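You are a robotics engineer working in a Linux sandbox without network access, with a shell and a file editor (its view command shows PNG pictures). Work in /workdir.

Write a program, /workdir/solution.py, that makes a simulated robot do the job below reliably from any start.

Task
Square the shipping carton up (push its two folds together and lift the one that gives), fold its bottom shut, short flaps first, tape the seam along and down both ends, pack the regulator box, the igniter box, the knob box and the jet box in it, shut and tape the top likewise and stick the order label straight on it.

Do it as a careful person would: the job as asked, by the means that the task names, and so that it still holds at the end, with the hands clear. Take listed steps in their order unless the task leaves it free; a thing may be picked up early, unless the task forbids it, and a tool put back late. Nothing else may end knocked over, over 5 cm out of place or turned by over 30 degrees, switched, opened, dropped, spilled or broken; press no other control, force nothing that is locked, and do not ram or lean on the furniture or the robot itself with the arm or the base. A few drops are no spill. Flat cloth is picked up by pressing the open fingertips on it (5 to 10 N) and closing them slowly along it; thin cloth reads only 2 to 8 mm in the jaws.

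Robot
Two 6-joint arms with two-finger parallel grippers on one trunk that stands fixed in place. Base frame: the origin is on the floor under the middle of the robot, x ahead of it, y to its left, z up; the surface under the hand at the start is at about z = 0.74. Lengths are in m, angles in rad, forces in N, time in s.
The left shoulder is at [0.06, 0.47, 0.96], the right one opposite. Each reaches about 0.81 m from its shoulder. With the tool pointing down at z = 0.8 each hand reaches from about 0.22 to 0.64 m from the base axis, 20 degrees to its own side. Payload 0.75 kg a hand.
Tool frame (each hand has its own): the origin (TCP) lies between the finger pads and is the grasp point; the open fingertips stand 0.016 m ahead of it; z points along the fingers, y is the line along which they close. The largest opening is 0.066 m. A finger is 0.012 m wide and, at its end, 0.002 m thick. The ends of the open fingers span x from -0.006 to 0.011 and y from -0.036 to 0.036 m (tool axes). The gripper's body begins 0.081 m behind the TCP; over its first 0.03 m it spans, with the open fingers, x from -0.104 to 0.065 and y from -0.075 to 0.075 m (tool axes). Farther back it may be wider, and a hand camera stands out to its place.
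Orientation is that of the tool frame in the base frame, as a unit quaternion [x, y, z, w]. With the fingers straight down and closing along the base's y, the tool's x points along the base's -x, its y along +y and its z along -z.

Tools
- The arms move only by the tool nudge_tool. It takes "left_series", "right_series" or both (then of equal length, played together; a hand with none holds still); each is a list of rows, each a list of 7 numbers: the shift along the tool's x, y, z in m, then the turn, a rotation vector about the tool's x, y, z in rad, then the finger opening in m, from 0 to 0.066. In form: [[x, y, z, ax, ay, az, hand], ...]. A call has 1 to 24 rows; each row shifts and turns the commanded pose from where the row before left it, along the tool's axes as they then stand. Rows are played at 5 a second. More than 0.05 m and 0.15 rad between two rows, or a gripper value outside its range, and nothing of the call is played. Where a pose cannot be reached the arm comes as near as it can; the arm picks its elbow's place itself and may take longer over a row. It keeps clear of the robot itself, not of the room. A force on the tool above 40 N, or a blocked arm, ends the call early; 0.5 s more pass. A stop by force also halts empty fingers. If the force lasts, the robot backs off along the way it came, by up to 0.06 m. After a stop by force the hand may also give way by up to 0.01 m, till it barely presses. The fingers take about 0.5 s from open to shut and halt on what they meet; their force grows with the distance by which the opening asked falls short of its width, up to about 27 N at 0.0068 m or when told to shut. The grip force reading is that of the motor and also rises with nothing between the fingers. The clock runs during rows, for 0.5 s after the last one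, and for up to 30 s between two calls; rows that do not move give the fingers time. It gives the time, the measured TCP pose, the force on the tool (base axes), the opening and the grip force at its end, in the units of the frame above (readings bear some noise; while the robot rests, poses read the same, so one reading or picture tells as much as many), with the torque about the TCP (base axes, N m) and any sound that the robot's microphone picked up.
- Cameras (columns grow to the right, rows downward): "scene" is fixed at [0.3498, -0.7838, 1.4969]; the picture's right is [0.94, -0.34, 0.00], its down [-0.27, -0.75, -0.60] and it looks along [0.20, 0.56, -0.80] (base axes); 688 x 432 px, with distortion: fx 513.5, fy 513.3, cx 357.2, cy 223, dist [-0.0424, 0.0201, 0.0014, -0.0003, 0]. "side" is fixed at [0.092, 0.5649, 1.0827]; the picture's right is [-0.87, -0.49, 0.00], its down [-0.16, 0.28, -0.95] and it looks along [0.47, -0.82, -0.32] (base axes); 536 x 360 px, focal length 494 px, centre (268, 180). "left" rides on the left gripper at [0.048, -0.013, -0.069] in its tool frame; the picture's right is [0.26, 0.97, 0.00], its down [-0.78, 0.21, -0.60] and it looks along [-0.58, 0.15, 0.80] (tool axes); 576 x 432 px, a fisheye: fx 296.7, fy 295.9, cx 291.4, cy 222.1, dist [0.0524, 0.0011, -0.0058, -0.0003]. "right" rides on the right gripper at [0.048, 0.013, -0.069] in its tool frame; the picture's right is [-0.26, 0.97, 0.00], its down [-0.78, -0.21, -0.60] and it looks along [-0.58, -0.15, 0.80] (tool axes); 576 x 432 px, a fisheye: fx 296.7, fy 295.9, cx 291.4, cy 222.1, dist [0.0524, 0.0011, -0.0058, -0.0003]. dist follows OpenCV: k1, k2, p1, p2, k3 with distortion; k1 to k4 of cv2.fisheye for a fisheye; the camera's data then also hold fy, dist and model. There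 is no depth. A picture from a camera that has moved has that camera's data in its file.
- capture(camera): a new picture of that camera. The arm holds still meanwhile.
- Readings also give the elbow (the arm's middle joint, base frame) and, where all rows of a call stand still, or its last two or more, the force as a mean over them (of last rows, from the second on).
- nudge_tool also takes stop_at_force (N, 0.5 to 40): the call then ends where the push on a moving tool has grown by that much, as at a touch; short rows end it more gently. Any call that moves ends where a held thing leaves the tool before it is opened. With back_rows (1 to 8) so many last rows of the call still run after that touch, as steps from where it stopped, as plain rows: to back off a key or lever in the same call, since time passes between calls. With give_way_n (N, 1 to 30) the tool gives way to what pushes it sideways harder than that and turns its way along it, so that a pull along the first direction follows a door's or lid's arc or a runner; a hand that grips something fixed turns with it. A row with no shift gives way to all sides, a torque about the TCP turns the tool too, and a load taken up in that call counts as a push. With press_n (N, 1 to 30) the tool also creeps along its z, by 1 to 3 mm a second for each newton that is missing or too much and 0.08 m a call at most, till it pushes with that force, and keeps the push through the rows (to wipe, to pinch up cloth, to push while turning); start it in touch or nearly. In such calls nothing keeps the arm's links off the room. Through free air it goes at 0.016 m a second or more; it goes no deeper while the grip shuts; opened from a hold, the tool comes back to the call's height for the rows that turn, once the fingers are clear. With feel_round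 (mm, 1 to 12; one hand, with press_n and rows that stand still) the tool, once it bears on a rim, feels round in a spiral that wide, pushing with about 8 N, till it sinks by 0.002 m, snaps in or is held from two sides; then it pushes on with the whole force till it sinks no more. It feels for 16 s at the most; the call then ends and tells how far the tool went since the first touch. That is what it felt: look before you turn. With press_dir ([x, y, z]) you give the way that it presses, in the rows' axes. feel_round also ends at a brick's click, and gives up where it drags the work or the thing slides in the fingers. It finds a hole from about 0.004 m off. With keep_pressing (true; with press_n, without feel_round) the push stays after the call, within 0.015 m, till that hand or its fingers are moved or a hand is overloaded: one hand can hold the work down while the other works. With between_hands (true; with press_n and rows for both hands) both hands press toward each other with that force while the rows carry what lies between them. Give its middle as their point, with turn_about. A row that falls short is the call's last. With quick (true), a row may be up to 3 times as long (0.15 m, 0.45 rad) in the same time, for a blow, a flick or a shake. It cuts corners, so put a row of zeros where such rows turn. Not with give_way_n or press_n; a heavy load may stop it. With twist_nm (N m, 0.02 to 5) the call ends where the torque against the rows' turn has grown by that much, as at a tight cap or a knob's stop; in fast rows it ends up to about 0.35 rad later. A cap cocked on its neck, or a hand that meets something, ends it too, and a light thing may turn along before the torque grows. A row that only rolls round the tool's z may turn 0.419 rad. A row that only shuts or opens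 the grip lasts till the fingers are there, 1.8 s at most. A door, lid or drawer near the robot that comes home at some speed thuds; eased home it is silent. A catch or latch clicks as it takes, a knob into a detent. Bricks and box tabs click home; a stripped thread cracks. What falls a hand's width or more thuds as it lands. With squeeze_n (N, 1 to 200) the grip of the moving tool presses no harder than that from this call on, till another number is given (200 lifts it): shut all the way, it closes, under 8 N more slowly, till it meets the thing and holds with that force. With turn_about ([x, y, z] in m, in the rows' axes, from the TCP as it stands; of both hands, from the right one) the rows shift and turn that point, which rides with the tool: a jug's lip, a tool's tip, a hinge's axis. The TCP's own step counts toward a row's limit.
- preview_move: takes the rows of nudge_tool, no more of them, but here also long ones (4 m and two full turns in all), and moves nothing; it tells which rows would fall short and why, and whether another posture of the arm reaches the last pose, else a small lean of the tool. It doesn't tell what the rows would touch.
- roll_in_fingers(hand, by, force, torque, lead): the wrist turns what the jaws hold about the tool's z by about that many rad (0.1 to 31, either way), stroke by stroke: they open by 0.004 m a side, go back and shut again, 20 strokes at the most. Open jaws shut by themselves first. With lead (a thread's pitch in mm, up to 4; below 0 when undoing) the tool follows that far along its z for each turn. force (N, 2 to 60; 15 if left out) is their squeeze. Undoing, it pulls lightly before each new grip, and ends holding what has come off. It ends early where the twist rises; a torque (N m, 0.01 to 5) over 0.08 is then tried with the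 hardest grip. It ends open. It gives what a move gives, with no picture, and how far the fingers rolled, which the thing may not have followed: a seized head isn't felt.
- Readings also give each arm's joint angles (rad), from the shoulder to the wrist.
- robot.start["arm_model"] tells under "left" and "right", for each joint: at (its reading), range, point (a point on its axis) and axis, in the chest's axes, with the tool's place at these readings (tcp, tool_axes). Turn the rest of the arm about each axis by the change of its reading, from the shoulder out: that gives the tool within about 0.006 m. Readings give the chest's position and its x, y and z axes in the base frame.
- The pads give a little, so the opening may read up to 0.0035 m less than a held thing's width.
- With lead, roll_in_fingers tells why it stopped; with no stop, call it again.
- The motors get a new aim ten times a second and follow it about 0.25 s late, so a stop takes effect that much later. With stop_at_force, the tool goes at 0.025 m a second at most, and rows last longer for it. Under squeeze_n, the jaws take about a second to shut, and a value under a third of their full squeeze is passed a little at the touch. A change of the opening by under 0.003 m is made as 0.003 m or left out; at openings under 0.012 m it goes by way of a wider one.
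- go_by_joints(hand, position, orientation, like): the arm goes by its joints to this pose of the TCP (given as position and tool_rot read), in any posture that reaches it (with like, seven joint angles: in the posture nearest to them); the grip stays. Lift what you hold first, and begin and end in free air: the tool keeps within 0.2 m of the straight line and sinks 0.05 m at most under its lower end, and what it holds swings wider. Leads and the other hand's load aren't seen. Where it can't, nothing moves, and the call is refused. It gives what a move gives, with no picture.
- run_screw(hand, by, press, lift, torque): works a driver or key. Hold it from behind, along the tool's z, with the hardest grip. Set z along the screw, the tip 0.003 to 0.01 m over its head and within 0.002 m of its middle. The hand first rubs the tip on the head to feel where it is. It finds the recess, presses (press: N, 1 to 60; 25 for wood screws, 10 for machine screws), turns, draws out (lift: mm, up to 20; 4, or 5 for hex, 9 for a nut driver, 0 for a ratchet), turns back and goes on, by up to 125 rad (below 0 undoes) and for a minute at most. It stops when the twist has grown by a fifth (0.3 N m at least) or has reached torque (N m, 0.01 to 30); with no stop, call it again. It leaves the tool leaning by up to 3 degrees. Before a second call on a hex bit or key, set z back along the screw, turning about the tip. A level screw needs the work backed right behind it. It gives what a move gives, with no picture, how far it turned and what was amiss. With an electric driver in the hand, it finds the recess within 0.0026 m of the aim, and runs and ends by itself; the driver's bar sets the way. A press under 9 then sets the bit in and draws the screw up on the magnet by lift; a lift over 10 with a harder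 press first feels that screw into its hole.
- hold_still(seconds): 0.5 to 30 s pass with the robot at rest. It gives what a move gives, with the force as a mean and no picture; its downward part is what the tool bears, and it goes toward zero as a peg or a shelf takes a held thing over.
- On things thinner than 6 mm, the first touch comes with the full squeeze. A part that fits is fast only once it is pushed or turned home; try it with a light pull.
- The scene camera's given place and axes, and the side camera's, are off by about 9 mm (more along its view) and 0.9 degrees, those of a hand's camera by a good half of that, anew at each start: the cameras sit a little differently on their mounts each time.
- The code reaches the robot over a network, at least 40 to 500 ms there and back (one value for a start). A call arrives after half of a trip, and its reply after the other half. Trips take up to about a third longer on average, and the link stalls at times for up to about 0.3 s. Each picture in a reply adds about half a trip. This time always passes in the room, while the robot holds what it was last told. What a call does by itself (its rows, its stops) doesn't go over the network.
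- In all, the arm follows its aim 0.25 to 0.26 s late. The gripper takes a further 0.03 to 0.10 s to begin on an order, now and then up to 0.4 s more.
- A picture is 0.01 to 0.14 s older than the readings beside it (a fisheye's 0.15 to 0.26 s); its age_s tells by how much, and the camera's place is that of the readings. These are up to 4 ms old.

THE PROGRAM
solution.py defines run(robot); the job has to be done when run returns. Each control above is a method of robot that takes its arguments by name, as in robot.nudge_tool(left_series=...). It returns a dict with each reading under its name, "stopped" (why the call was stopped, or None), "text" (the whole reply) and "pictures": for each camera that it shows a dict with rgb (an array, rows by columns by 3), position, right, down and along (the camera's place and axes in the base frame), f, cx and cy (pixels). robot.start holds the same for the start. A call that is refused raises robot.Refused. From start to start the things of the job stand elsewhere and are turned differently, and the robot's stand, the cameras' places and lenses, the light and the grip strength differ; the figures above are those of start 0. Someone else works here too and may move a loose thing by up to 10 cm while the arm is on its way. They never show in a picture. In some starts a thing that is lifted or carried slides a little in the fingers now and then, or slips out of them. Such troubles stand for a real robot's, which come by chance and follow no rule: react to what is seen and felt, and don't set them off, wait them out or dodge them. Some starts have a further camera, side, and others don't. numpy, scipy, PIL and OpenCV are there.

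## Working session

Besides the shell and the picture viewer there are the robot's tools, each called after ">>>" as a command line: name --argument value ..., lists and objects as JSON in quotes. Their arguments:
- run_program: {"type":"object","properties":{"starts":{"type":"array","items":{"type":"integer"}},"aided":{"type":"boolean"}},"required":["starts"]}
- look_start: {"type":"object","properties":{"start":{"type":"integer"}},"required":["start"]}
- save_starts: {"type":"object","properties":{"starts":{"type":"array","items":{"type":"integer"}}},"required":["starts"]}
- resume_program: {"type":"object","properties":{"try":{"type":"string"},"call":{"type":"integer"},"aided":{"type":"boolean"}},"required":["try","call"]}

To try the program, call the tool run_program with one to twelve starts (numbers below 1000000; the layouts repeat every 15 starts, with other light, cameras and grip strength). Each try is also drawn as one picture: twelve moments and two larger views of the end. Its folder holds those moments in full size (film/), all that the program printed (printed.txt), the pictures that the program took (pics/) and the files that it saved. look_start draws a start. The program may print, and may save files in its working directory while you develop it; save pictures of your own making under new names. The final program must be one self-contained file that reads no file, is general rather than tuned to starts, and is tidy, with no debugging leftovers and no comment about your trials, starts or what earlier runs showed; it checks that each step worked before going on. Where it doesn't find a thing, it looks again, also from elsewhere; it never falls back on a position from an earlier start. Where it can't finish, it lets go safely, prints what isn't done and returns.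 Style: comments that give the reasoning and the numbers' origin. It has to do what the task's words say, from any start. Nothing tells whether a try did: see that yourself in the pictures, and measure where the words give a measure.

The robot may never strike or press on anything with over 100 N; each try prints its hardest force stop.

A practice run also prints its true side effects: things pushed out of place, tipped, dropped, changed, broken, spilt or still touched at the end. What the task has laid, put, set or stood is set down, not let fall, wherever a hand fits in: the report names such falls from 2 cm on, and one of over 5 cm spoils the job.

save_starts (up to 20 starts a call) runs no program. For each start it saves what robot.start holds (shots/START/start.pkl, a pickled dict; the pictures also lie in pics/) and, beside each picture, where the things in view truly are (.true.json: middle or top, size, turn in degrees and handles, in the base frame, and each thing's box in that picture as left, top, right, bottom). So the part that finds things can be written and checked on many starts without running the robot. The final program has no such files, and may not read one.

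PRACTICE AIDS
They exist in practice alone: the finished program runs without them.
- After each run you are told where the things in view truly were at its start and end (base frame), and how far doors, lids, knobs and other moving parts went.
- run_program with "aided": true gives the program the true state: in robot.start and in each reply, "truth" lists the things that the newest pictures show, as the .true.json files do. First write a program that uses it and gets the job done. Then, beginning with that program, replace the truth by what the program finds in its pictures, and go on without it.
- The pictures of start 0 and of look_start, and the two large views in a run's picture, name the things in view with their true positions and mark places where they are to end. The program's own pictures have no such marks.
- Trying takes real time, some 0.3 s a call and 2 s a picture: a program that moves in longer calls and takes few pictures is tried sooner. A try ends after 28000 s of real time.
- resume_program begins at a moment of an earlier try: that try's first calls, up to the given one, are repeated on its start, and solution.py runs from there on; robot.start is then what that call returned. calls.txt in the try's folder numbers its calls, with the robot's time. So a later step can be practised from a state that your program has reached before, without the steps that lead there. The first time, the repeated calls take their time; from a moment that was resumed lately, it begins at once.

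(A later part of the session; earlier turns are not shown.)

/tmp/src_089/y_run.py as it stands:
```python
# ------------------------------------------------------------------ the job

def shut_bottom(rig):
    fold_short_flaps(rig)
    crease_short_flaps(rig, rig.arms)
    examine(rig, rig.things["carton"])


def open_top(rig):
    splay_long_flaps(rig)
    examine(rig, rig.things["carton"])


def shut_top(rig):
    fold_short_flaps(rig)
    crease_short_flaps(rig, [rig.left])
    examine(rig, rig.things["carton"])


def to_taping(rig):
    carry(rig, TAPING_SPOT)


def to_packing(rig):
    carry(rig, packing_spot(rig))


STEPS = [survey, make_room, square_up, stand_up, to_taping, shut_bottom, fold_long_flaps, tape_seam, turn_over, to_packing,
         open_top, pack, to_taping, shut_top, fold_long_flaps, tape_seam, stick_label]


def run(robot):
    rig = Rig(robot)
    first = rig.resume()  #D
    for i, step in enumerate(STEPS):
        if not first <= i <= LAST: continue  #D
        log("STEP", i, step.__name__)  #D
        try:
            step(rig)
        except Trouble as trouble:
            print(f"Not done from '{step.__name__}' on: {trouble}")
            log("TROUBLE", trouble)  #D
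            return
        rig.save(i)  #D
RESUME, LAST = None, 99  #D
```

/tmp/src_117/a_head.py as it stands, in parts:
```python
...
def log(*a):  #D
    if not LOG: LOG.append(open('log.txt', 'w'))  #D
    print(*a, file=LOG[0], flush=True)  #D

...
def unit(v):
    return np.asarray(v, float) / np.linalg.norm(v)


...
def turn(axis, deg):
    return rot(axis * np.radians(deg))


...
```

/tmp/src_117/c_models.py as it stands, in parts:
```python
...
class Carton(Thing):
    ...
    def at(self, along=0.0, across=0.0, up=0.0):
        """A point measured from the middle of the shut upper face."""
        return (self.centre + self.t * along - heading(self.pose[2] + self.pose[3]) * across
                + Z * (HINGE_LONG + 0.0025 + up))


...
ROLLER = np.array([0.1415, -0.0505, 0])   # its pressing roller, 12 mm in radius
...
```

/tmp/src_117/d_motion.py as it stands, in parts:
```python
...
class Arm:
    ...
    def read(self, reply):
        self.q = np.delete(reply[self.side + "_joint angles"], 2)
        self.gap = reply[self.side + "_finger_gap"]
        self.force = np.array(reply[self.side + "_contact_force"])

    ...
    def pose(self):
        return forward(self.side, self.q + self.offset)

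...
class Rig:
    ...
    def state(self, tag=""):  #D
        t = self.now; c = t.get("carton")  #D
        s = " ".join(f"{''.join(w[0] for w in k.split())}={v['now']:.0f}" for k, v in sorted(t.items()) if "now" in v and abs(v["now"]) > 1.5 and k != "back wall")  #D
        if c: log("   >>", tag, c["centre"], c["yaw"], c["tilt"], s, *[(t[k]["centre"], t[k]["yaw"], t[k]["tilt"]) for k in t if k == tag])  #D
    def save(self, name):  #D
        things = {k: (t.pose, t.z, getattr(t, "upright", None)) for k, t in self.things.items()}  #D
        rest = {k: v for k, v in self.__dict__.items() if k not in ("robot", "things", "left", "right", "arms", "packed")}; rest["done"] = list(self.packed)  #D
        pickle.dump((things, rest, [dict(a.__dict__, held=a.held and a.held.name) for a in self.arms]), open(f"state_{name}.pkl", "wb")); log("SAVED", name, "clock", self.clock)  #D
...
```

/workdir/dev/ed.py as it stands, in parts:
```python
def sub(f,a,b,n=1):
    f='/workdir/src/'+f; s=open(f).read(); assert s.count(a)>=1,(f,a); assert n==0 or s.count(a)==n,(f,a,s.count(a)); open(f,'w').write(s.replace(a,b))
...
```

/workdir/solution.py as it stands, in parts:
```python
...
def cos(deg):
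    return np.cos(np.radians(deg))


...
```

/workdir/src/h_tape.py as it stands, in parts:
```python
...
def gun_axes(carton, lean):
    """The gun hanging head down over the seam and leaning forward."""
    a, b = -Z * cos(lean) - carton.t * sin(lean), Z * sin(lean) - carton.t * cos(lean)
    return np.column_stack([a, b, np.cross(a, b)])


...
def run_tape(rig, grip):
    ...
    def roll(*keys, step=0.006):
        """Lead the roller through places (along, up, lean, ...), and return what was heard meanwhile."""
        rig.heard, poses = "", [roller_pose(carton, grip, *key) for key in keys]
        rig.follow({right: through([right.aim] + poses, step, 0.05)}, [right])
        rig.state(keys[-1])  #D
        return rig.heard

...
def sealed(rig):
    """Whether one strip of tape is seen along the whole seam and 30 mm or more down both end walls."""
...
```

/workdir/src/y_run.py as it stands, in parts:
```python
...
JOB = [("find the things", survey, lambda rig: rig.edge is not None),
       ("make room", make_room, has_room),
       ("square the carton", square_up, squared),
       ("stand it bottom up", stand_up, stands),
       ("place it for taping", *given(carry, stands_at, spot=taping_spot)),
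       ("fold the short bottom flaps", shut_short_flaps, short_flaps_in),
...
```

```bash
cd /workdir; cat src/y_run.py; cat dev/build
```

```text
# ------------------------------------------------------------------ the job

def given(*functions, **arguments):
    """A step and its check, with the same arguments filled in."""
    return [partial(function, **arguments) for function in functions]


# Each step with the check that looks whether it has worked. A check also brings the things' poses up to date.
JOB = [("find the things", survey, lambda rig: rig.edge is not None),
       ("make room", make_room, has_room),
       ("square the carton", square_up, squared),
       ("stand it bottom up", stand_up, stands),
       ("place it for taping", *given(carry, stands_at, spot=taping_spot)),
       ("fold the short bottom flaps", shut_short_flaps, short_flaps_in),
       ("shut and tape the bottom", seal, sealed),
       ("turn the carton over", turn_over, is_upright),
       ("place it for packing", *given(carry, stands_at, spot=packing_spot)),
       ("open its top wide", splay_long_flaps, long_flaps_out),
       *[(f"pack the {name}", *given(pack, packed, name=name)) for name in PACKING],
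       ("place it for taping again", *given(carry, stands_at, spot=taping_spot)),
       ("fold the short top flaps", shut_short_flaps, short_flaps_in),
       ("shut and tape the top", seal, sealed),
       ("stick the label on", stick_label, labelled),
       ("put the tape gun back", return_gun, gun_at_home)]
ATTEMPTS = 8   # One thing may well slip or be moved several times over.


def attempt(rig, name, action):
    """What an action returns, or None after a mishap, from which the hands draw back."""
    try:
        return action(rig)
    except Trouble as trouble:
        print(f"Mishap in '{name}': {trouble}")
        log("MISHAP", trouble)  #D
        rig.back_off(*rig.arms)
        return None


def accomplish(rig, name, step, check):
    """Do a step until its check holds. Things may be moved or slip meanwhile, so a mishap only leads to a new look."""
    done = False
    for _ in range(ATTEMPTS):
        if done is not None:   # If the look itself went wrong, only that is repeated.
            attempt(rig, name, step)
        done = attempt(rig, name, check)
        if done:
            return
        log("AGAIN", name); print("again:", name)  #D
    raise Trouble(f"it did not work in {ATTEMPTS} attempts")


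def run(robot):
    """Do the job. Where a step cannot be done: say what is left, set down what is held and draw back."""
    rig = Rig(robot)
    first = rig.resume()  #D
    for i, entry in enumerate(JOB):
        if not first <= i <= LAST: continue  #D
        log("STEP", i, entry[0])  #D
        try:
            accomplish(rig, *entry)
        except (Trouble, robot.Refused) as trouble:
            print(f"Gave up: {trouble}. Not done:", "; ".join(name for name, _, _ in JOB[i:]))
            log("TROUBLE", trouble)  #D
            with suppress(Trouble, robot.Refused):
                rig.back_off(*rig.arms)
            return
        rig.save(i)  #D
    rig.rest(*rig.arms)
RESUME, LAST = None, 99  #D
#!/bin/bash
# build [extra files]: development build with debug lines
cd /workdir; cat src/[a-y]_*.py "$@" > solution.py; python3 -m py_compile solution.py
```

```bash
cd /workdir; grep -h "gun search" runs/13*/log.txt | grep -v None | head -2 | cut -c1-900; grep -h "red tape gun" runs/*/log.txt | tail -2 | cut -c1-1200; sed -n 95,150p src/c_models.py
```

```text
   gun search [67.  0.  0.  0.] [ 0.617 -0.686 26.994] {'name': 'red tape gun', 'centre': [0.626, -0.684, 0.769], 'size': [0.307, 0.125, 0.058], 'yaw': 27.0, 'tilt': 0, 'foot_top_z': [0.74, 0.798], 'handles': [[0.551, -0.743, 0.769]]}
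   gun search [94. 29.  0.  0.] [ 0.492 -0.507 17.982] {'name': 'red tape gun', 'centre': [0.494, -0.506, 0.769], 'size': [0.307, 0.125, 0.058], 'yaw': 18.0, 'tilt': 0, 'foot_top_z': [0.74, 0.798], 'handles': [[0.41, -0.551, 0.769]]}
    def sides(self):
        return cuboid(np.multiply(self.size, (-0.5, -0.5, 0)), np.multiply(self.size, (0.5, 0.5, 1)))


LABEL_HALF, LABEL_Z = np.array([0.057, 0.038]), TABLE + 0.075   # a 4.5 x 3 inch label, at the feeder's height


def label_shape():
    return np.array([[[i * LABEL_HALF[0], j * LABEL_HALF[1], 0] for i, j in ((-1, -1), (1, -1), (1, 1), (-1, 1))]])


# The label lies on a black feeder and sticks out of its front by 24 mm.
FEEDER = cuboid((-0.033, -0.06, TABLE - LABEL_Z), (0.085, 0.06, 0))

HUB = np.array([0.035, 0.011, 0])         # the middle of the tape gun's roll, which is 54 mm in radius
ROLLER = np.array([0.1415, -0.0505, 0])   # its pressing roller, 12 mm in radius


# How the gun can lie. For each roll about its length: how steeply it rises to the head, and how high its middle is.
GUN_RESTS = {0: (0, 0.029), 180: (3.7, 0.027), -90: (22, 0.05), 90: (7, 0.045)}


class Gun(Thing):
    """The tape gun; x runs from the handle to the head and z along the roll's hub. Only its red parts are fitted:
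    the handle and the hub's upper face, of which the steel frame leaves only a crescent if the gun lies hub down."""

    def __init__(self, roll=0, swing=90):
        (rise, height), hub = GUN_RESTS[roll], HUB + Z * 0.025 * cos(roll)
        self.roll, self.lie = roll, turn(Y, -rise) @ turn(X, roll)
        red = list(cuboid((-0.152, -0.026, -0.015), (-0.048 if roll == 180 else -0.028, -0.006, 0.014)))
        for first in {0: range(0, 360, 45), 180: (22, 67, 112)}.get(roll, ()):
            red.append([hub + Y * 0.015] + [hub + heading(first + 22.5 * k) * 0.038 for k in range(3)])
        red = np.array(red) @ self.lie.T
        bulk = np.concatenate([cuboid((-0.019, -0.043, -0.029), (0.089, 0.065, 0.029)),
                               cuboid((0.08, -0.063, -0.029), (0.154, -0.01, 0.029))]) @ self.lie.T
        super().__init__("tape gun", "red", lambda: red, [0, 0, 15], TABLE + height, swing=swing, bulk=bulk,
                         heart=red[:6].mean((0, 1)) if roll else hub)

    def handle(self, x):
        """Where the fingers take the handle from above, with their tips clear of the table."""
        return level(self.centre + self.axes @ self.lie @ [x, -0.016, 0], TABLE + 0.022)


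def board(x, y, course):
    """The instruction board, an A3 sheet that leans back by 30 degrees, from the middle of its foot."""
    foot, half = np.array([x, y, TABLE]), heading(course + 90) * 0.21
    up = (heading(course) * sin(30) + Z * cos(30)) * 0.297
    return np.array([foot - half, foot + half, foot + half + up, foot - half + up])


# What the arms keep clear of before anything is seen: the table top, and all that lies beyond the space
# that the flat carton needs. Once survey() sees the instruction board, that is the limit instead.
ROOM = np.array([[[0.2, -1, TABLE], [1, -1, TABLE], [1, 1, TABLE], [0.2, 1, TABLE]], board(0.64, -0.25, 0)])
```

```bash
cd /workdir; python3 - <<'E'
exec(open('/workdir/dev/ed.py').read())
sub('h_tape.py','''        rig.state(keys[-1])  #D
        return rig.heard''','''        rig.roller(keys[-1])  #D
        return rig.heard''')
sub('d_motion.py','''    def save(self, name):  #D''','''    def roller(self, key):  #D
        g, c, k = self.now.get("red tape gun"), self.now.get("carton"), self.things["carton"]  #D
        if not (g and c and "handles" in g): return  #D
        d = unit(np.array(g["centre"]) - g["handles"][0]); n = unit(np.cross(d, k.t)); n *= np.sign(n @ gun_axes(k, 0)[:, 2])  #D
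        x = turn(n, -10.8) @ d; p = g["centre"] + x * ROLLER[0] + np.cross(n, x) * ROLLER[1] - [*c["centre"][:2], k.at(0)[2]]  #D
        log("   R", np.round(np.multiply(key[:3], (1000, 1000, 1))), "true", np.round([p @ k.t * 1000, p[2] * 1000, np.degrees(np.arctan2(-x @ k.t, -x[2]))]), "aside", round(p @ k.v * 1000), "heel", round(np.degrees(np.arcsin(d @ k.v))), "carton", np.round((np.array(c["centre"]) - k.centre)[:2] @ np.array([k.t, k.v])[:, :2].T * 1000), "g", round(self.right.gap * 1000, 1), self.heard.replace("heard:", ""))  #D
    def save(self, name):  #D''')
E
grep -n "def at" -A6 src/c_models.py; dev/cfg None 6
```

```text
75:    def at(self, along=0.0, across=0.0, up=0.0):
76-        """A point measured from the middle of the shut upper face."""
77-        return (self.centre + self.t * along - heading(self.pose[2] + self.pose[3]) * across
78-                + Z * (HINGE_LONG + 0.0025 + up))
79-
80-
81-# The goods: the colour of each box, and its length, width and height as it stands with its label up.
```

>>> run_program --starts '[1058,1059,1047,1036]' --aided true

```text
start 1058: the program ran to its end; ended at 1801 s after 739 calls; force stops 0; side effects: none; picture: runs/135_start1058/film.png
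truly, at the start (base frame, m): shipping carton middle [0.439, -0.166, 0.742], turned -84.0 degrees; regulator box middle [0.401, 0.112, 0.759], turned -75.0 degrees; shipping carton inside top [0.395, -0.171, 0.828], turned -84.0 degrees; igniter box middle [0.501, 0.209, 0.755], turned 177.0 degrees; knob box middle [0.501, 0.091, 0.759], turned -97.0 degrees; jet box middle [0.434, 0.291, 0.753], turned -87.0 degrees; order label middle [0.668, 0.168, 0.815], turned -108.0 degrees; shipping carton left bottom flap middle [0.346, -0.14, 0.749], turned to 0.0 degrees (shut 90.0, open 0.0); shipping carton front bottom flap middle [0.346, -0.176, 0.742], turned to 0.0 degrees (shut 90.0, open 0.0); shipping carton left wall middle [0.436, -0.132, 0.749], turned to 2.0 degrees (shut 90.0, open 0.0); shipping carton left top flap middle [0.525, -0.123, 0.749], turned to 0.0 degrees (shut 90.0, open 0.0); shipping carton back bottom flap middle [0.363, -0.345, 0.752], turned to 0.0 degrees (shut 90.0, open 0.0); shipping carton front top flap middle [0.532, -0.157, 0.742], turned to 0.0 degrees (shut 90.0, open 0.0); shipping carton back wall middle [0.456, -0.336, 0.752], turned to 178.0 degrees (shut 90.0, open 0.0); shipping carton right bottom flap middle [0.37, -0.379, 0.745], turned to -0.0 degrees (shut 90.0, open 0.0); shipping carton right wall middle [0.459, -0.371, 0.745], turned to 2.0 degrees (shut 90.0, open 0.0)
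truly, at the end (base frame, m): shipping carton middle [0.335, -0.161, 0.876], turned -37.0 degrees; regulator box middle [0.408, 0.165, 0.759], turned -90.0 degrees; shipping carton inside top [0.387, -0.092, 0.921], turned -37.0 degrees; igniter box middle [0.501, 0.209, 0.755], turned 177.0 degrees; knob box middle [0.528, 0.119, 0.759], turned -60.0 degrees; jet box middle [0.434, 0.291, 0.753], turned -87.0 degrees; order label middle [0.668, 0.168, 0.815], turned -108.0 degrees; rack post middle [0.539, 0.493, 0.806], turned -90.0 degrees; brass thumb nut middle [0.354, 0.493, 0.761], turned -90.0 degrees; brass thumb nut middle [0.41, 0.493, 0.761], turned -90.0 degrees; rack post middle [0.539, 0.443, 0.806], turned -90.0 degrees; brass thumb nut middle [0.466, 0.493, 0.761], turned -90.0 degrees
truly, parts that move: shipping carton left bottom flap turns from 90 (shut) to 0 (open) degrees: 0 at the start, 0 to 156.9 on the way, 90.1 at the end; shipping carton front bottom flap turns from 90 (shut) to 0 (open) degrees: 0 at the start, -2.5 to 90.3 on the way, 90 at the end; shipping carton left wall turns from 90 (shut) to 0 (open) degrees: 2 at the start, 2 to 135 on the way, 87.7 at the end; shipping carton left top flap turns from 90 (shut) to 0 (open) degrees: 0 at the start, 0 to 0 on the way, 0 at the end; shipping carton back bottom flap turns from 90 (shut) to 0 (open) degrees: 0 at the start, -1.5 to 90.3 on the way, 90.3 at the end; shipping carton front top flap turns from 90 (shut) to 0 (open) degrees: 0 at the start, -0.5 to 2.9 on the way, 1.3 at the end; shipping carton back wall turns from 90 (shut) to 0 (open) degrees: 178 at the start, 45 to 178 on the way, 92.3 at the end; shipping carton right bottom flap turns from 90 (shut) to 0 (open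) degrees: -0 at the start, -0 to 158.2 on the way, 90 at the end
again: shut and tape the bottom
again: shut and tape the bottom
again: shut and tape the bottom
Mishap in 'shut and tape the bottom': the tape has not taken
again: shut and tape the bottom
again: shut and tape the bottom
again: shut and tape the bottom

start 1059: the program ran to its end; ended at 1078 s after 466 calls; force stops 0; side effects: none; picture: runs/135_start1059/film.png
truly, at the start (base frame, m): shipping carton middle [0.454, -0.134, 0.742], turned -90.0 degrees; regulator box middle [0.346, 0.039, 0.759], turned -180.0 degrees; shipping carton inside top [0.409, -0.134, 0.828], turned -90.0 degrees; igniter box middle [0.525, 0.033, 0.755], turned -83.0 degrees; knob box middle [0.381, 0.23, 0.759], turned 145.0 degrees; jet box middle [0.473, 0.181, 0.753], turned -9.0 degrees; order label middle [0.574, 0.142, 0.815], turned -90.0 degrees; shipping carton left bottom flap middle [0.364, -0.098, 0.749], turned to 0.0 degrees (shut 90.0, open 0.0); shipping carton front bottom flap middle [0.36, -0.134, 0.742], turned to 0.0 degrees (shut 90.0, open 0.0); shipping carton left wall middle [0.454, -0.098, 0.749], turned to 2.0 degrees (shut 90.0, open 0.0); shipping carton back bottom flap middle [0.36, -0.303, 0.752], turned to 0.0 degrees (shut 90.0, open 0.0); shipping carton left top flap middle [0.544, -0.098, 0.749], turned to 0.0 degrees (shut 90.0, open 0.0); shipping carton back wall middle [0.454, -0.303, 0.752], turned to 178.0 degrees (shut 90.0, open 0.0); shipping carton front top flap middle [0.548, -0.134, 0.742], turned to 0.0 degrees (shut 90.0, open 0.0); shipping carton right bottom flap middle [0.364, -0.339, 0.745], turned to -0.0 degrees (shut 90.0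, open 0.0); shipping carton right wall middle [0.454, -0.339, 0.745], turned to 2.0 degrees (shut 90.0, open 0.0)
truly, at the end (base frame, m): shipping carton middle [0.341, -0.157, 0.876], turned -37.0 degrees; regulator box middle [0.315, 0.184, 0.759], turned -120.0 degrees; shipping carton inside top [0.393, -0.088, 0.921], turned -37.0 degrees; igniter box middle [0.523, 0.246, 0.755], turned -90.0 degrees; knob box middle [0.381, 0.23, 0.759], turned 145.0 degrees; jet box middle [0.466, 0.172, 0.753], turned -60.0 degrees; order label middle [0.574, 0.142, 0.815], turned -90.0 degrees; rack post middle [0.489, 0.493, 0.806], turned -90.0 degrees; rack post middle [0.489, 0.443, 0.806], turned -90.0 degrees; brass thumb nut middle [0.304, 0.493, 0.761], turned -90.0 degrees
truly, parts that move: shipping carton left bottom flap turns from 90 (shut) to 0 (open) degrees: 0 at the start, 0 to 158.5 on the way, 90.1 at the end; shipping carton front bottom flap turns from 90 (shut) to 0 (open) degrees: 0 at the start, -1.5 to 90.3 on the way, 90 at the end; shipping carton left wall turns from 90 (shut) to 0 (open) degrees: 2 at the start, 2 to 135 on the way, 87.7 at the end; shipping carton back bottom flap turns from 90 (shut) to 0 (open) degrees: 0 at the start, -1.5 to 90.3 on the way, 90.3 at the end; shipping carton left top flap turns from 90 (shut) to 0 (open) degrees: 0 at the start, 0 to 0 on the way, 0 at the end; shipping carton back wall turns from 90 (shut) to 0 (open) degrees: 178 at the start, 45 to 178 on the way, 92.3 at the end; shipping carton front top flap turns from 90 (shut) to 0 (open) degrees: 0 at the start, -3.2 to 1.6 on the way, 1 at the end; shipping carton right bottom flap turns from 90 (shut) to 0 (open) degrees: -0 at the start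, -0 to 155.1 on the way, 90 at the end
again: shut and tape the bottom
again: shut and tape the bottom

start 1047: the program ran to its end; ended at 736 s after 344 calls; force stops 0; side effects: none; picture: runs/135_start1047/film.png
truly, at the start (base frame, m): shipping carton middle [0.383, -0.103, 0.742], turned -81.0 degrees; regulator box middle [0.384, 0.077, 0.759], turned -101.0 degrees; shipping carton inside top [0.339, -0.11, 0.828], turned -81.0 degrees; igniter box middle [0.414, 0.276, 0.755], turned -82.0 degrees; knob box middle [0.55, 0.029, 0.759], turned 5.0 degrees; jet box middle [0.409, 0.191, 0.753], turned -116.0 degrees; order label middle [0.572, 0.134, 0.815], turned -88.0 degrees; shipping carton left bottom flap middle [0.289, -0.082, 0.749], turned to 0.0 degrees (shut 90.0, open 0.0); shipping carton front bottom flap middle [0.29, -0.118, 0.742], turned to 0.0 degrees (shut 90.0, open 0.0); shipping carton left wall middle [0.377, -0.068, 0.749], turned to 2.0 degrees (shut 90.0, open 0.0); shipping carton back bottom flap middle [0.318, -0.285, 0.752], turned to 0.0 degrees (shut 90.0, open 0.0); shipping carton back wall middle [0.41, -0.27, 0.752], turned to 178.0 degrees (shut 90.0, open 0.0); shipping carton left top flap middle [0.466, -0.054, 0.749], turned to 0.0 degrees (shut 90.0, open 0.0); shipping carton front top flap middle [0.476, -0.088, 0.742], turned to 0.0 degrees (shut 90.0, open 0.0); shipping carton right bottom flap middle [0.327, -0.319, 0.745], turned to -0.0 degrees (shut 90.0, open 0.0); shipping carton right wall middle [0.416, -0.305, 0.745], turned to 2.0 degrees (shut 90.0, open 0.0)
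truly, at the end (base frame, m): shipping carton middle [0.356, -0.143, 0.876], turned -37.0 degrees; regulator box middle [0.321, 0.227, 0.759], turned 1.0 degrees; shipping carton inside top [0.409, -0.074, 0.921], turned -37.0 degrees; igniter box middle [0.414, 0.276, 0.755], turned -82.0 degrees; knob box middle [0.483, 0.197, 0.759], turned 0.0 degrees; jet box middle [0.398, 0.178, 0.753], turned -29.0 degrees; order label middle [0.572, 0.134, 0.815], turned -88.0 degrees; rack post middle [0.489, 0.493, 0.806], turned -90.0 degrees; rack post middle [0.489, 0.443, 0.806], turned -90.0 degrees; brass thumb nut middle [0.36, 0.493, 0.761], turned -90.0 degrees; brass thumb nut middle [0.416, 0.493, 0.761], turned -90.0 degrees; brass thumb nut middle [0.304, 0.493, 0.761], turned -90.0 degrees; short burner tube middle [0.39, 0.564, 0.749], turned -89.0 degrees; parts board middle [0.399, 0.469, 0.753], turned -90.0 degrees
truly, parts that move: shipping carton left bottom flap turns from 90 (shut) to 0 (open) degrees: 0 at the start, -0.2 to 168.2 on the way, 93.6 at the end; shipping carton front bottom flap turns from 90 (shut) to 0 (open) degrees: 0 at the start, -2.6 to 90.5 on the way, 90.2 at the end; shipping carton left wall turns from 90 (shut) to 0 (open) degrees: 2 at the start, 2 to 135 on the way, 87.7 at the end; shipping carton back bottom flap turns from 90 (shut) to 0 (open) degrees: 0 at the start, -3.6 to 90.5 on the way, 90.4 at the end; shipping carton back wall turns from 90 (shut) to 0 (open) degrees: 178 at the start, 45 to 178 on the way, 92.3 at the end; shipping carton left top flap turns from 90 (shut) to 0 (open) degrees: 0 at the start, 0 to 0 on the way, -0 at the end; shipping carton front top flap turns from 90 (shut) to 0 (open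) degrees: 0 at the start, -4 to 1.5 on the way, -0.3 at the end; shipping carton right bottom flap turns from 90 (shut) to 0 (open) degrees: -0 at the start, -0 to 166.2 on the way, 96.3 at the end
Mishap in 'make room': stopped in row 11 (left hand): the held thing left the tool; the commanded pose is now the measured one
again: make room
Mishap in 'make room': the jet box was not gripped
again: make room

start 1036: the program ran to its end; ended at 659 s after 301 calls; force stops 0; side effects: none; picture: runs/135_start1036/film.png
truly, at the start (base frame, m): shipping carton middle [0.404, -0.049, 0.742], turned -91.0 degrees; regulator box middle [0.357, 0.283, 0.759], turned -21.0 degrees; shipping carton inside top [0.36, -0.048, 0.828], turned -91.0 degrees; igniter box middle [0.485, 0.325, 0.755], turned 178.0 degrees; knob box middle [0.428, 0.171, 0.759], turned 69.0 degrees; jet box middle [0.328, 0.143, 0.753], turned 31.0 degrees; order label middle [0.567, 0.304, 0.815], turned -99.0 degrees; shipping carton left bottom flap middle [0.315, -0.011, 0.749], turned to 0.0 degrees (shut 90.0, open 0.0); shipping carton front bottom flap middle [0.311, -0.046, 0.742], turned to 0.0 degrees (shut 90.0, open 0.0); shipping carton left wall middle [0.405, -0.013, 0.749], turned to 2.0 degrees (shut 90.0, open 0.0); shipping carton back bottom flap middle [0.307, -0.216, 0.752], turned to 0.0 degrees (shut 90.0, open 0.0); shipping carton back wall middle [0.4, -0.218, 0.752], turned to 178.0 degrees (shut 90.0, open 0.0); shipping carton left top flap middle [0.495, -0.016, 0.749], turned to 0.0 degrees (shut 90.0, open 0.0); shipping carton front top flap middle [0.498, -0.051, 0.742], turned to 0.0 degrees (shut 90.0, open 0.0); shipping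 carton back top flap middle [0.494, -0.221, 0.752], turned to 0.0 degrees (shut 90.0, open 0.0); label feeder middle [0.592, 0.3, 0.777], turned -99.0 degrees
truly, at the end (base frame, m): shipping carton middle [0.352, -0.157, 0.876], turned -37.0 degrees; regulator box middle [0.357, 0.283, 0.759], turned -21.0 degrees; shipping carton inside top [0.405, -0.088, 0.921], turned -37.0 degrees; igniter box middle [0.468, 0.324, 0.755], turned -88.0 degrees; knob box middle [0.479, 0.162, 0.759], turned 90.0 degrees; jet box middle [0.403, 0.179, 0.753], turned 150.0 degrees; order label middle [0.566, 0.303, 0.815], turned -98.0 degrees; rack post middle [0.489, 0.543, 0.806], turned -90.0 degrees; rack post middle [0.489, 0.593, 0.806], turned -90.0 degrees; brass thumb nut middle [0.416, 0.593, 0.761], turned -90.0 degrees
truly, parts that move: shipping carton left bottom flap turns from 90 (shut) to 0 (open) degrees: 0 at the start, 0 to 158.3 on the way, 90.9 at the end; shipping carton front bottom flap turns from 90 (shut) to 0 (open) degrees: 0 at the start, -2.5 to 90.3 on the way, 90.2 at the end; shipping carton left wall turns from 90 (shut) to 0 (open) degrees: 2 at the start, 2 to 135 on the way, 87.7 at the end; shipping carton back bottom flap turns from 90 (shut) to 0 (open) degrees: 0 at the start, -1.8 to 90.4 on the way, 90.4 at the end; shipping carton back wall turns from 90 (shut) to 0 (open) degrees: 178 at the start, 45 to 178 on the way, 92.3 at the end; shipping carton left top flap turns from 90 (shut) to 0 (open) degrees: 0 at the start, 0 to 0 on the way, 0 at the end; shipping carton front top flap turns from 90 (shut) to 0 (open) degrees: 0 at the start, -4 to 1.3 on the way, -0.4 at the end; shipping carton back top flap turns from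 90 (shut) to 0 (open) degrees: 0 at the start, 0 to 4 on the way, 1.5 at the end
```

```bash
cd /workdir; for s in 1058; do RUN=135_start$s dev/lg " R \[|roller|stroke|taped|SAVED (5|gun)" 150 | head -75; done
```

```text
SAVED 5 135_start1058 call 180
SAVED gun 135_start1058 call 210
 roller 30 4 seam -5 tilt 10.0 0.86 49 0.24
 roller -6 -1 seam -4 tilt -0.4 0.96 48 0.23
 R [-150 30 -22] true [-152 34 -23] aside 89 heel 1 carton [6 -94] g 21.9
 R [-104 -30 -26] true [-140 -45 -18] aside 90 heel 3 carton [6 -94] g 23.6 rip
 R [-101 12 -26] true [-139 -6 -17] aside 87 heel 2 carton [6 -94] g 23.7 rip
 R [-107 -3 -8] true [-89 12 -15] aside 94 heel 1 carton [6 -94] g 23.1 rip
 R [-50 -3 2] true [-32 12 -5] aside 88 heel 0 carton [6 -94] g 23.4 rip, rip, rip
 R [20 -3 8] true [35 12 1] aside 89 heel 0 carton [6 -93] g 23.2 rip, rip
 R [112 -3 18] true [107 12 18] aside 88 heel -1 carton [6 -93] g 21.9 rip, rip, rip
 R [150 -8 58] true [151 -7 56] aside 90 heel 1 carton [6 -93] g 21.9
 R [112 -6 58] true [133 -24 50] aside 80 heel -1 carton [6 -93] g 23.6
 R [112 -16 58] true [132 -32 49] aside 82 heel -1 carton [6 -93] g 23.7
 R [112 -33 58] true [133 -48 49] aside 82 heel -1 carton [6 -93] g 23.7
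 R [165 -46 8] true [171 -46 5] aside 95 heel 3 carton [6 -93] g 22.2
 R [240 -46 8] true [242 -43 6] aside 95 heel 2 carton [6 -93] g 22.1 snap
stroke rip | rip rip, rip, rip rip, rip rip, rip, rip | | | 0.112 0.0002
taped [1 0 1] False
SAVED gun 135_start1058 call 284
 roller 14 -1 seam 0 tilt 3.2 0.95 48 0.09
 roller 0 2 seam 0 tilt 0.4 0.96 48 0.1
 R [-150 30 -22] true [-153 33 -23] aside 96 heel 1 carton [5 -96] g 21.7
 R [-104 -30 -26] true [-140 -40 -18] aside 91 heel 1 carton [5 -96] g 23.6 rip
 R [-101 12 -26] true [-139 -2 -16] aside 88 heel 0 carton [5 -96] g 24.1 rip
 R [-107 -3 -8] true [-98 13 -12] aside 93 heel 0 carton [5 -96] g 22.1 rip
 R [-50 -3 2] true [-40 12 -2] aside 92 heel 0 carton [5 -96] g 22.3 rip, rip, rip
 R [20 -3 8] true [25 12 5] aside 91 heel 0 carton [6 -95] g 22.1 rip, rip
 R [112 -3 18] true [105 12 18] aside 90 heel -1 carton [6 -95] g 21.9 rip, rip, rip
 R [150 -8 58] true [149 -6 57] aside 91 heel 0 carton [6 -95] g 21.9
 R [112 -6 58] true [132 -23 50] aside 80 heel -2 carton [6 -95] g 23.2
 R [106 -6 58] true [133 -26 48] aside 82 heel -1 carton [6 -95] g 23.8
 R [106 -16 58] true [133 -34 47] aside 82 heel -1 carton [6 -95] g 24.0
 R [106 -33 58] true [133 -53 47] aside 81 heel -2 carton [6 -95] g 24.1
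 R [165 -46 8] true [173 -46 5] aside 90 heel 0 carton [6 -95] g 22.3
 R [240 -46 8] true [242 -46 6] aside 92 heel 1 carton [6 -95] g 22.1 snap
stroke rip | rip rip, rip, rip rip, rip rip, rip, rip | | | 0.106 0.0002
taped [1 0 1] False
SAVED gun 135_start1058 call 357
 roller 34 0 seam 0 tilt 12.2 0.85 49 0.09
 roller -1 1 seam 0 tilt -1.1 0.98 48 0.1
 R [-150 30 -22] true [-153 34 -23] aside 94 heel 0 carton [6 -96] g 21.9
 R [-104 -30 -26] true [-140 -44 -19] aside 95 heel 2 carton [6 -96] g 23.2 rip
 R [-101 12 -26] true [-140 -5 -17] aside 93 heel 2 carton [6 -96] g 23.6 rip
 R [-107 -3 -8] true [-104 13 -10] aside 100 heel 2 carton [6 -96] g 21.9 rip
 R [-50 -3 2] true [-52 12 1] aside 102 heel 2 carton [6 -96] g 21.9
 R [20 -3 8] true [15 13 8] aside 101 heel 2 carton [6 -95] g 21.9 snap
 R [112 -3 18] true [102 12 19] aside 97 heel 0 carton [6 -95] g 21.9 rip, rip, rip
 R [150 -8 58] true [148 -10 56] aside 93 heel 0 carton [6 -95] g 21.9
 R [112 -6 58] true [132 -27 49] aside 90 heel -1 carton [6 -95] g 23.6
 R [112 -16 58] true [131 -35 49] aside 89 heel -1 carton [6 -95] g 23.6
 R [112 -33 58] true [131 -51 49] aside 90 heel -1 carton [6 -95] g 23.6
 R [165 -46 8] true [173 -48 5] aside 94 heel 1 carton [5 -95] g 22.3
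 R [240 -46 8] true [241 -47 6] aside 97 heel 1 carton [5 -95] g 22.1 snap
stroke rip | rip snap rip, rip, rip | | | 0.112 0.0002
taped [1 0 1] False
SAVED gun 135_start1058 call 446
 roller 31 -6 seam 0 tilt 11.5 0.86 49 0.09
 roller -1 -1 seam 0 tilt -1.1 0.97 48 0.1
 R [-150 30 -22] true [-156 39 -22] aside 95 heel 0 carton [5 -96] g 21.9
 R [-104 -30 -26] true [-141 -43 -18] aside 93 heel 1 carton [5 -96] g 23.6 rip
 R [-101 12 -26] true [-140 -6 -17] aside 93 heel 1 carton [5 -96] g 24.1 rip
 R [-107 -3 -8] true [-91 12 -14] aside 101 heel 1 carton [4 -96] g 22.5 rip
 R [-50 -3 2] true [-34 12 -3] aside 99 heel 1 carton [4 -96] g 22.6 snap, rip
taped [1 0 1] False
SAVED gun 135_start1058 call 518
 roller 28 2 seam 0 tilt 9.3 0.86 49 0.03
 roller 1 -3 seam 0 tilt 0.4 0.97 48 0.03
 R [-150 30 -22] true [-154 40 -23] aside 94 heel 2 carton [5 -94] g 21.9
 R [-104 -30 -26] true [-140 -40 -18] aside 94 heel 3 carton [5 -94] g 23.4 rip
 R [-101 12 -26] true [-134 5 -18] aside 91 heel 2 carton [5 -94] g 23.6 rip
 R [-107 -3 -8] true [-94 13 -14] aside 93 heel 0 carton [5 -94] g 22.3 rip
 R [-50 -3 2] true [-39 13 -3] aside 90 heel -1 carton [5 -94] g 22.3 rip
 R [20 -3 8] true [26 12 5] aside 92 heel 0 carton [6 -93] g 22.3 rip, rip
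 R [112 -3 18] true [109 12 17] aside 88 heel -1 carton [6 -93] g 21.9 rip, rip
```

```bash
cd /workdir; for s in 1059 1047 1036; do echo == $s; RUN=135_start$s dev/lg " R \[(1[0-9][0-9]|9[0-9]|8[0-9]) |roller|stroke|taped|SAVED (5|gun)" 150 | head -55; done
```

```text
== 1059
SAVED 5 135_start1059 call 210
SAVED gun 135_start1059 call 240
 roller 24 -3 seam -1 tilt 8.6 0.89 49 0.25
 roller -1 2 seam -1 tilt -1.1 0.97 48 0.23
 R [112 -3 18] true [100 11 23] aside 87 heel 0 carton [-1 -82] g 22.1 rip, rip, rip
 R [150 -8 58] true [152 -11 60] aside 87 heel 1 carton [-1 -82] g 21.8 rip
 R [112 -6 58] true [134 -24 54] aside 82 heel 0 carton [-1 -82] g 22.7
 R [106 -6 58] true [134 -30 51] aside 75 heel -1 carton [-1 -82] g 23.3
 R [100 -6 58] true [135 -34 49] aside 76 heel -1 carton [-1 -82] g 23.9
 R [100 -16 58] true [133 -43 50] aside 74 heel -1 carton [-1 -82] g 24.1 snap, rip
 R [100 -33 58] true [135 -60 49] aside 72 heel -2 carton [-1 -82] g 24.1
 R [165 -46 8] true [194 -49 3] aside 100 heel 6 carton [-1 -82] g 22.9
stroke rip | rip rip, rip, rip rip, rip rip, rip, rip rip | snap, rip | | 0.1 0.0007
taped [1 0 1] False
SAVED gun 135_start1059 call 317
 roller 20 0 seam 0 tilt 6.1 0.92 48 0.08
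 roller 0 -2 seam 0 tilt -0.4 0.97 48 0.08
 R [112 -3 18] true [107 11 21] aside 90 heel 0 carton [0 -85] g 21.8 rip, rip, rip
 R [150 -8 58] true [157 -13 58] aside 85 heel 0 carton [0 -85] g 21.8
 R [112 -6 58] true [133 -20 54] aside 86 heel 1 carton [0 -85] g 22.5
 R [106 -6 58] true [132 -24 52] aside 76 heel -1 carton [0 -85] g 23.1
 R [100 -6 58] true [133 -29 50] aside 75 heel -1 carton [0 -85] g 23.7
 R [100 -16 58] true [133 -38 50] aside 72 heel -2 carton [0 -85] g 23.9
 R [100 -33 58] true [133 -56 49] aside 77 heel -1 carton [0 -85] g 23.9
 R [165 -46 8] true [190 -46 4] aside 92 heel 3 carton [0 -85] g 22.7
stroke rip | rip rip, rip, rip rip, rip rip, rip, rip | | | 0.1 0.0003
taped [1 0 1] False
SAVED gun 135_start1059 call 409
 roller 24 -3 seam 0 tilt 8.2 0.89 48 0.02
 roller 3 3 seam 0 tilt 0.4 0.96 48 0.02
 R [112 -3 18] true [97 12 23] aside 89 heel -1 carton [-2 -84] g 22.1 rip, rip, rip
 R [150 -8 58] true [153 -17 59] aside 91 heel 1 carton [-2 -84] g 21.8 rip
 R [112 -6 58] true [134 -27 53] aside 86 heel 0 carton [-2 -84] g 22.7
 R [106 -6 58] true [133 -32 51] aside 84 heel 0 carton [-2 -84] g 23.3
 R [100 -6 58] true [133 -35 50] aside 79 heel -1 carton [-2 -84] g 23.9 rip
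 R [100 -16 58] true [133 -44 50] aside 80 heel -1 carton [-2 -84] g 23.9 rip
 R [100 -33 58] true [133 -61 49] aside 79 heel -1 carton [-2 -84] g 23.9
 R [165 -46 8] true [195 -50 3] aside 103 heel 5 carton [-2 -84] g 22.9
stroke rip | rip rip, rip, rip rip, rip rip, rip, rip rip | rip rip | | 0.1 0.0007
taped [1 1 1] True
== 1047
SAVED 5 135_start1047 call 256
SAVED gun 135_start1047 call 286
 roller 23 -3 seam 0 tilt 7.2 0.93 47 0.5
 roller 0 2 seam 0 tilt -0.7 0.96 47 0.49
 R [112 -3 18] true [104 11 20] aside 90 heel 0 carton [-5 -82] g 22.0 rip, rip
 R [150 -8 58] true [146 -16 58] aside 98 heel 2 carton [-5 -82] g 22.0
 R [112 -6 58] true [134 -31 51] aside 84 heel 0 carton [-5 -82] g 23.2
 R [106 -6 58] true [133 -34 49] aside 84 heel 0 carton [-5 -82] g 23.6 rip
 R [100 -6 58] true [133 -38 48] aside 79 heel -1 carton [-5 -82] g 24.2
 R [100 -16 58] true [133 -46 47] aside 80 heel -1 carton [-5 -82] g 24.5 rip
 R [100 -33 58] true [135 -64 46] aside 76 heel -2 carton [-5 -82] g 24.8
 R [165 -46 8] true [180 -52 5] aside 92 heel 2 carton [-5 -82] g 22.6
stroke rip | rip rip, rip, rip rip, rip rip, rip | rip rip | | 0.1 0.0
taped [1 1 1] True
== 1036
SAVED 5 135_start1036 call 212
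SAVED gun 135_start1036 call 243
 roller 2 0 seam -4 tilt 0.7 0.94 47 0.4
 roller -4 2 seam -4 tilt 0.7 0.96 47 0.39
 R [112 -3 18] true [104 11 19] aside 92 heel 0 carton [-2 -89] g 21.7 rip, rip, rip
 R [150 -8 58] true [151 -10 57] aside 91 heel 0 carton [-2 -89] g 21.7
 R [112 -6 58] true [133 -20 53] aside 86 heel 0 carton [-2 -89] g 22.4 rip
 R [106 -6 58] true [133 -25 50] aside 78 heel -2 carton [-2 -89] g 23.1 rip
 R [100 -6 58] true [133 -29 48] aside 77 heel -2 carton [-2 -89] g 23.4
 R [100 -16 58] true [132 -38 48] aside 78 heel -2 carton [-2 -89] g 23.4
 R [100 -33 58] true [131 -54 48] aside 78 heel -2 carton [-2 -89] g 23.4 rip
 R [165 -46 8] true [174 -49 5] aside 90 heel 0 carton [-2 -89] g 22.4
stroke rip | rip rip, rip rip, rip rip, rip, rip | rip rip | rip | 0.1 0.0003
taped [1 1 1] True
```

```bash
cd /workdir; python3 - <<'E'
exec(open('/workdir/dev/ed.py').read())
sub('d_motion.py','''n *= np.sign(n @ gun_axes(k, 0)[:, 2])  #D
''','''n *= np.sign(n @ gun_axes(k, 0)[:, 2])  #D
        if abs(d @ k.t) > 0.3: n = k.v * np.sign(n @ k.v) + Z * cos(g["tilt"]); n = unit(n - k.t * (n @ d) / (d @ k.t))  #D
''')
sub('d_motion.py','''"heel", round(np.degrees(np.arcsin(d @ k.v))), "carton", np.round((np.array(c["centre"]) - k.centre)[:2] @ np.array([k.t, k.v])[:, :2].T * 1000), ''','''"heel", round(np.degrees(np.arcsin(d @ k.v))), "axis up", 90 - g["tilt"], "axis t", round(np.degrees(np.arcsin(n @ k.t))), "cyaw", c["yaw"], round(k.pose[2], 1), ''')
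E
dev/cfg "('135_start1058',5)" 6; sed -i 's/^ATTEMPTS = 8 /ATTEMPTS = 2 /' solution.py; grep -n "^HALF\|^CARD\|HALF_LONG,\|HINGE_LONG" src/c_models.py | head; sed -n 1,80p src/c_models.py
```

```text
5:HALF_LONG, HALF_SHORT, CARD, FLAP = 0.12, 0.085, 0.0035, 0.085
6:HINGE_LONG, HINGE_SHORT = 0.0505, 0.047   # from the middle of the walls
19:        along, hinge = unit(b - a), (HINGE_LONG, HINGE_SHORT)[k % 2]
56:                         TABLE + HINGE_LONG + (0.002 if upright else FLAP), detail=20)
78:                + Z * (HINGE_LONG + 0.0025 + up))
# ------------------------------------------------------- the things' shapes
# Half sizes of the carton: 0.24 x 0.17 inside, of 3.5 mm card. The long flaps hinge
# one thickness further out than the short ones, so that they close over them.

HALF_LONG, HALF_SHORT, CARD, FLAP = 0.12, 0.085, 0.0035, 0.085
HINGE_LONG, HINGE_SHORT = 0.0505, 0.047   # from the middle of the walls


def sleeve(angle, lower, upper):
    """Faces of the carton's tube, whose short walls stand at 'angle' to the long ones.

    x runs along the long walls and z along the tube; the origin is its middle. 'lower' and 'upper'
    give how far the flaps at each end are folded inward, for the walls at -y, +x, +y and -x."""
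    w = heading(angle) * HALF_SHORT
    corners = [X * HALF_LONG * i + w * j for i, j in ((-1, -1), (1, -1), (1, 1), (-1, 1))]
    faces = []
    for k in range(4):
        a, b = corners[k], corners[(k + 1) % 4]
        along, hinge = unit(b - a), (HINGE_LONG, HINGE_SHORT)[k % 2]
        out = -left_of(along)
        for skin in (0, CARD):
            faces.append([p + out * skin + Z * hinge * s for p, s in ((a, -1), (b, -1), (b, 1), (a, 1))])
            for s, fold in ((-1, lower[k]), (1, upper[k])):
                root = out * skin * cos(fold) + Z * s * (hinge + skin * sin(fold))
                tip = root + (Z * s * cos(fold) - out * sin(fold)) * FLAP
                c, d = a + along * 0.002, b - along * 0.002
                faces.append([c + root, d + root, d + tip, c + tip])
    return np.array(faces)


def lying(angle):
    """The tube on a long wall; the origin lies under the middle of that wall."""
    faces = sleeve(angle, [0] * 4, [0] * 4) + heading(angle) * HALF_SHORT + Y * CARD
    return faces[..., [0, 2, 1]]


def lying_tube(place, angle):
    return Thing("carton", "card", lying, [*place[:3], angle], detail=20)


def flat_carton(pose=(0, 0, -90)):
    """The carton as it comes: the folded tube gapes by 2 degrees. Its heading points to the right."""
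    faces = lying(2)
    return Thing("carton", "card", lambda: faces, pose, detail=24)


class Carton(Thing):
    """The squared carton: upright on its shut bottom, or bottom up on the edges of its top flaps.
    After place and heading, its pose holds the walls' angle and the folds of the four upper flaps.

    t runs along the seam toward the robot's left, v across it, away from the robot."""

    def __init__(self, upright, place, course, angle=90, flaps=(0, 0, 0, 0)):
        self.upright = upright
        super().__init__("carton", "card", self.sides, [*place[:2], course, angle, *flaps],
                         TABLE + HINGE_LONG + (0.002 if upright else FLAP), detail=20)

    def sides(self, angle, *upper):
        return sleeve(angle, [90 * self.upright] * 4, upper)

    def solid(self):
        """Splayed flaps are measured to 12 degrees only, and a touch from above tips the empty carton over."""
        folds = self.pose[[4, 6]]
        wider = self.altered([4, 6], np.where(folds < -8, np.minimum(folds - 6, -32), folds))
        return np.concatenate([self.faces(), wider.faces()])

    @property
    def t(self):
        return heading(self.pose[2])

    @property
    def v(self):
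        return -left_of(self.t)

    def at(self, along=0.0, across=0.0, up=0.0):
        """A point measured from the middle of the shut upper face."""
        return (self.centre + self.t * along - heading(self.pose[2] + self.pose[3]) * across
                + Z * (HINGE_LONG + 0.0025 + up))
```

>>> resume_program --try "135_start1058" --call 180 --aided true

```text
start 1058: the program ran to its end; ended at 612 s after 84 calls; force stops 0; side effects: none; picture: runs/136_start1058/film.png
truly, at the start (base frame, m): shipping carton middle [0.439, -0.166, 0.742], turned -84.0 degrees; regulator box middle [0.401, 0.112, 0.759], turned -75.0 degrees; shipping carton inside top [0.395, -0.171, 0.828], turned -84.0 degrees; igniter box middle [0.501, 0.209, 0.755], turned 177.0 degrees; knob box middle [0.501, 0.091, 0.759], turned -97.0 degrees; jet box middle [0.434, 0.291, 0.753], turned -87.0 degrees; order label middle [0.668, 0.168, 0.815], turned -108.0 degrees; shipping carton left bottom flap middle [0.346, -0.14, 0.749], turned to 0.0 degrees (shut 90.0, open 0.0); shipping carton front bottom flap middle [0.346, -0.176, 0.742], turned to 0.0 degrees (shut 90.0, open 0.0); shipping carton left wall middle [0.436, -0.132, 0.749], turned to 2.0 degrees (shut 90.0, open 0.0); shipping carton left top flap middle [0.525, -0.123, 0.749], turned to 0.0 degrees (shut 90.0, open 0.0); shipping carton back bottom flap middle [0.363, -0.345, 0.752], turned to 0.0 degrees (shut 90.0, open 0.0); shipping carton front top flap middle [0.532, -0.157, 0.742], turned to 0.0 degrees (shut 90.0, open 0.0); shipping carton back wall middle [0.456, -0.336, 0.752], turned to 178.0 degrees (shut 90.0, open 0.0); shipping carton right bottom flap middle [0.37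, -0.379, 0.745], turned to -0.0 degrees (shut 90.0, open 0.0); shipping carton right wall middle [0.459, -0.371, 0.745], turned to 2.0 degrees (shut 90.0, open 0.0)
truly, at the end (base frame, m): shipping carton middle [0.341, -0.155, 0.876], turned -37.0 degrees; regulator box middle [0.408, 0.165, 0.759], turned -90.0 degrees; shipping carton inside top [0.393, -0.086, 0.921], turned -37.0 degrees; igniter box middle [0.501, 0.209, 0.755], turned 177.0 degrees; knob box middle [0.528, 0.119, 0.759], turned -60.0 degrees; jet box middle [0.434, 0.291, 0.753], turned -87.0 degrees; order label middle [0.668, 0.168, 0.815], turned -108.0 degrees; rack post middle [0.539, 0.493, 0.806], turned -90.0 degrees; brass thumb nut middle [0.354, 0.493, 0.761], turned -90.0 degrees; rack post middle [0.539, 0.443, 0.806], turned -90.0 degrees; brass thumb nut middle [0.41, 0.493, 0.761], turned -90.0 degrees; brass thumb nut middle [0.466, 0.493, 0.761], turned -90.0 degrees
truly, parts that move: shipping carton left bottom flap turns from 90 (shut) to 0 (open) degrees: 0 at the start, 0 to 156.9 on the way, 90.1 at the end; shipping carton front bottom flap turns from 90 (shut) to 0 (open) degrees: 0 at the start, -2.5 to 90.3 on the way, 90.2 at the end; shipping carton left wall turns from 90 (shut) to 0 (open) degrees: 2 at the start, 2 to 135 on the way, 87.7 at the end; shipping carton left top flap turns from 90 (shut) to 0 (open) degrees: 0 at the start, 0 to 0 on the way, 0 at the end; shipping carton back bottom flap turns from 90 (shut) to 0 (open) degrees: 0 at the start, -1.5 to 90.3 on the way, 90.3 at the end; shipping carton front top flap turns from 90 (shut) to 0 (open) degrees: 0 at the start, -3.7 to 1.2 on the way, 0.7 at the end; shipping carton back wall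 turns from 90 (shut) to 0 (open) degrees: 178 at the start, 45 to 178 on the way, 92.3 at the end; shipping carton right bottom flap turns from 90 (shut) to 0 (open) degrees: -0 at the start, -0 to 158.2 on the way, 90 at the end
```

```bash
cd /workdir; RUN=136_start1058 dev/lg " R \[|roller|stroke|taped|SAVED (5|gun)" 150 | head -75
```

```text
SAVED gun 136_start1058 call 208
 roller 35 5 seam -3 tilt 10.4 0.84 50 0.23
 roller -3 1 seam -3 tilt 0.4 0.97 48 0.23
 R [-150 30 -22] true [-152 30 -23] aside 87 heel 1 axis up -1 axis t 0 cyaw -37.0 142.8 g 21.9
 R [-104 -30 -26] true [-137 -41 -19] aside 85 heel 2 axis up -2 axis t 0 cyaw -37.0 142.8 g 23.2 rip
 R [-101 12 -26] true [-137 -3 -18] aside 84 heel 2 axis up -2 axis t 0 cyaw -37.0 142.8 g 23.2 rip
 R [-107 -3 -8] true [-93 13 -14] aside 86 heel 0 axis up 0 axis t 0 cyaw -37.0 142.8 g 22.6 rip
 R [-50 -3 2] true [-35 12 -4] aside 84 heel 0 axis up 0 axis t 0 cyaw -37.0 142.8 g 22.8 rip, rip
 R [20 -3 8] true [33 12 2] aside 87 heel 0 axis up 0 axis t 0 cyaw -37.0 142.8 g 22.8 rip, rip
 R [112 -3 18] true [102 12 19] aside 88 heel 0 axis up 0 axis t 1 cyaw -37.0 142.8 g 21.9 rip, rip, rip
 R [150 -8 58] true [149 -8 57] aside 86 heel 0 axis up -1 axis t 1 cyaw -37.0 142.8 g 21.9
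 R [112 -6 58] true [132 -25 50] aside 87 heel 0 axis up -2 axis t 1 cyaw -37.0 142.8 g 23.2
 R [106 -6 58] true [133 -27 49] aside 87 heel -1 axis up -4 axis t 3 cyaw -37.0 142.8 g 23.8 rip
 R [106 -16 58] true [133 -35 49] aside 89 heel 0 axis up -4 axis t 2 cyaw -37.0 142.8 g 23.8
 R [106 -33 58] true [132 -50 48] aside 88 heel 0 axis up -4 axis t 3 cyaw -37.0 142.8 g 23.8 rip
 R [165 -46 8] true [170 -46 6] aside 90 heel 2 axis up -2 axis t 0 cyaw -37.0 142.8 g 22.2
 R [240 -46 8] true [239 -48 7] aside 93 heel 2 axis up -3 axis t 0 cyaw -37.0 142.8 g 22.1 snap
stroke rip | rip rip, rip rip, rip rip, rip, rip | rip | rip | 0.106 0.0002
taped [1 1 1] True
```

```bash
cd /workdir; cat > /tmp/rep.py <<'E'
ATTEMPTS = 4  #D
JOB[6] = (JOB[6][0], seal, lambda rig: sealed(rig) and False)  #D
E
dev/cfg "('135_start1058 135_start1059 135_start1047 135_start1036',5)" 6 /tmp/rep.py
```

```text
(no output)
```

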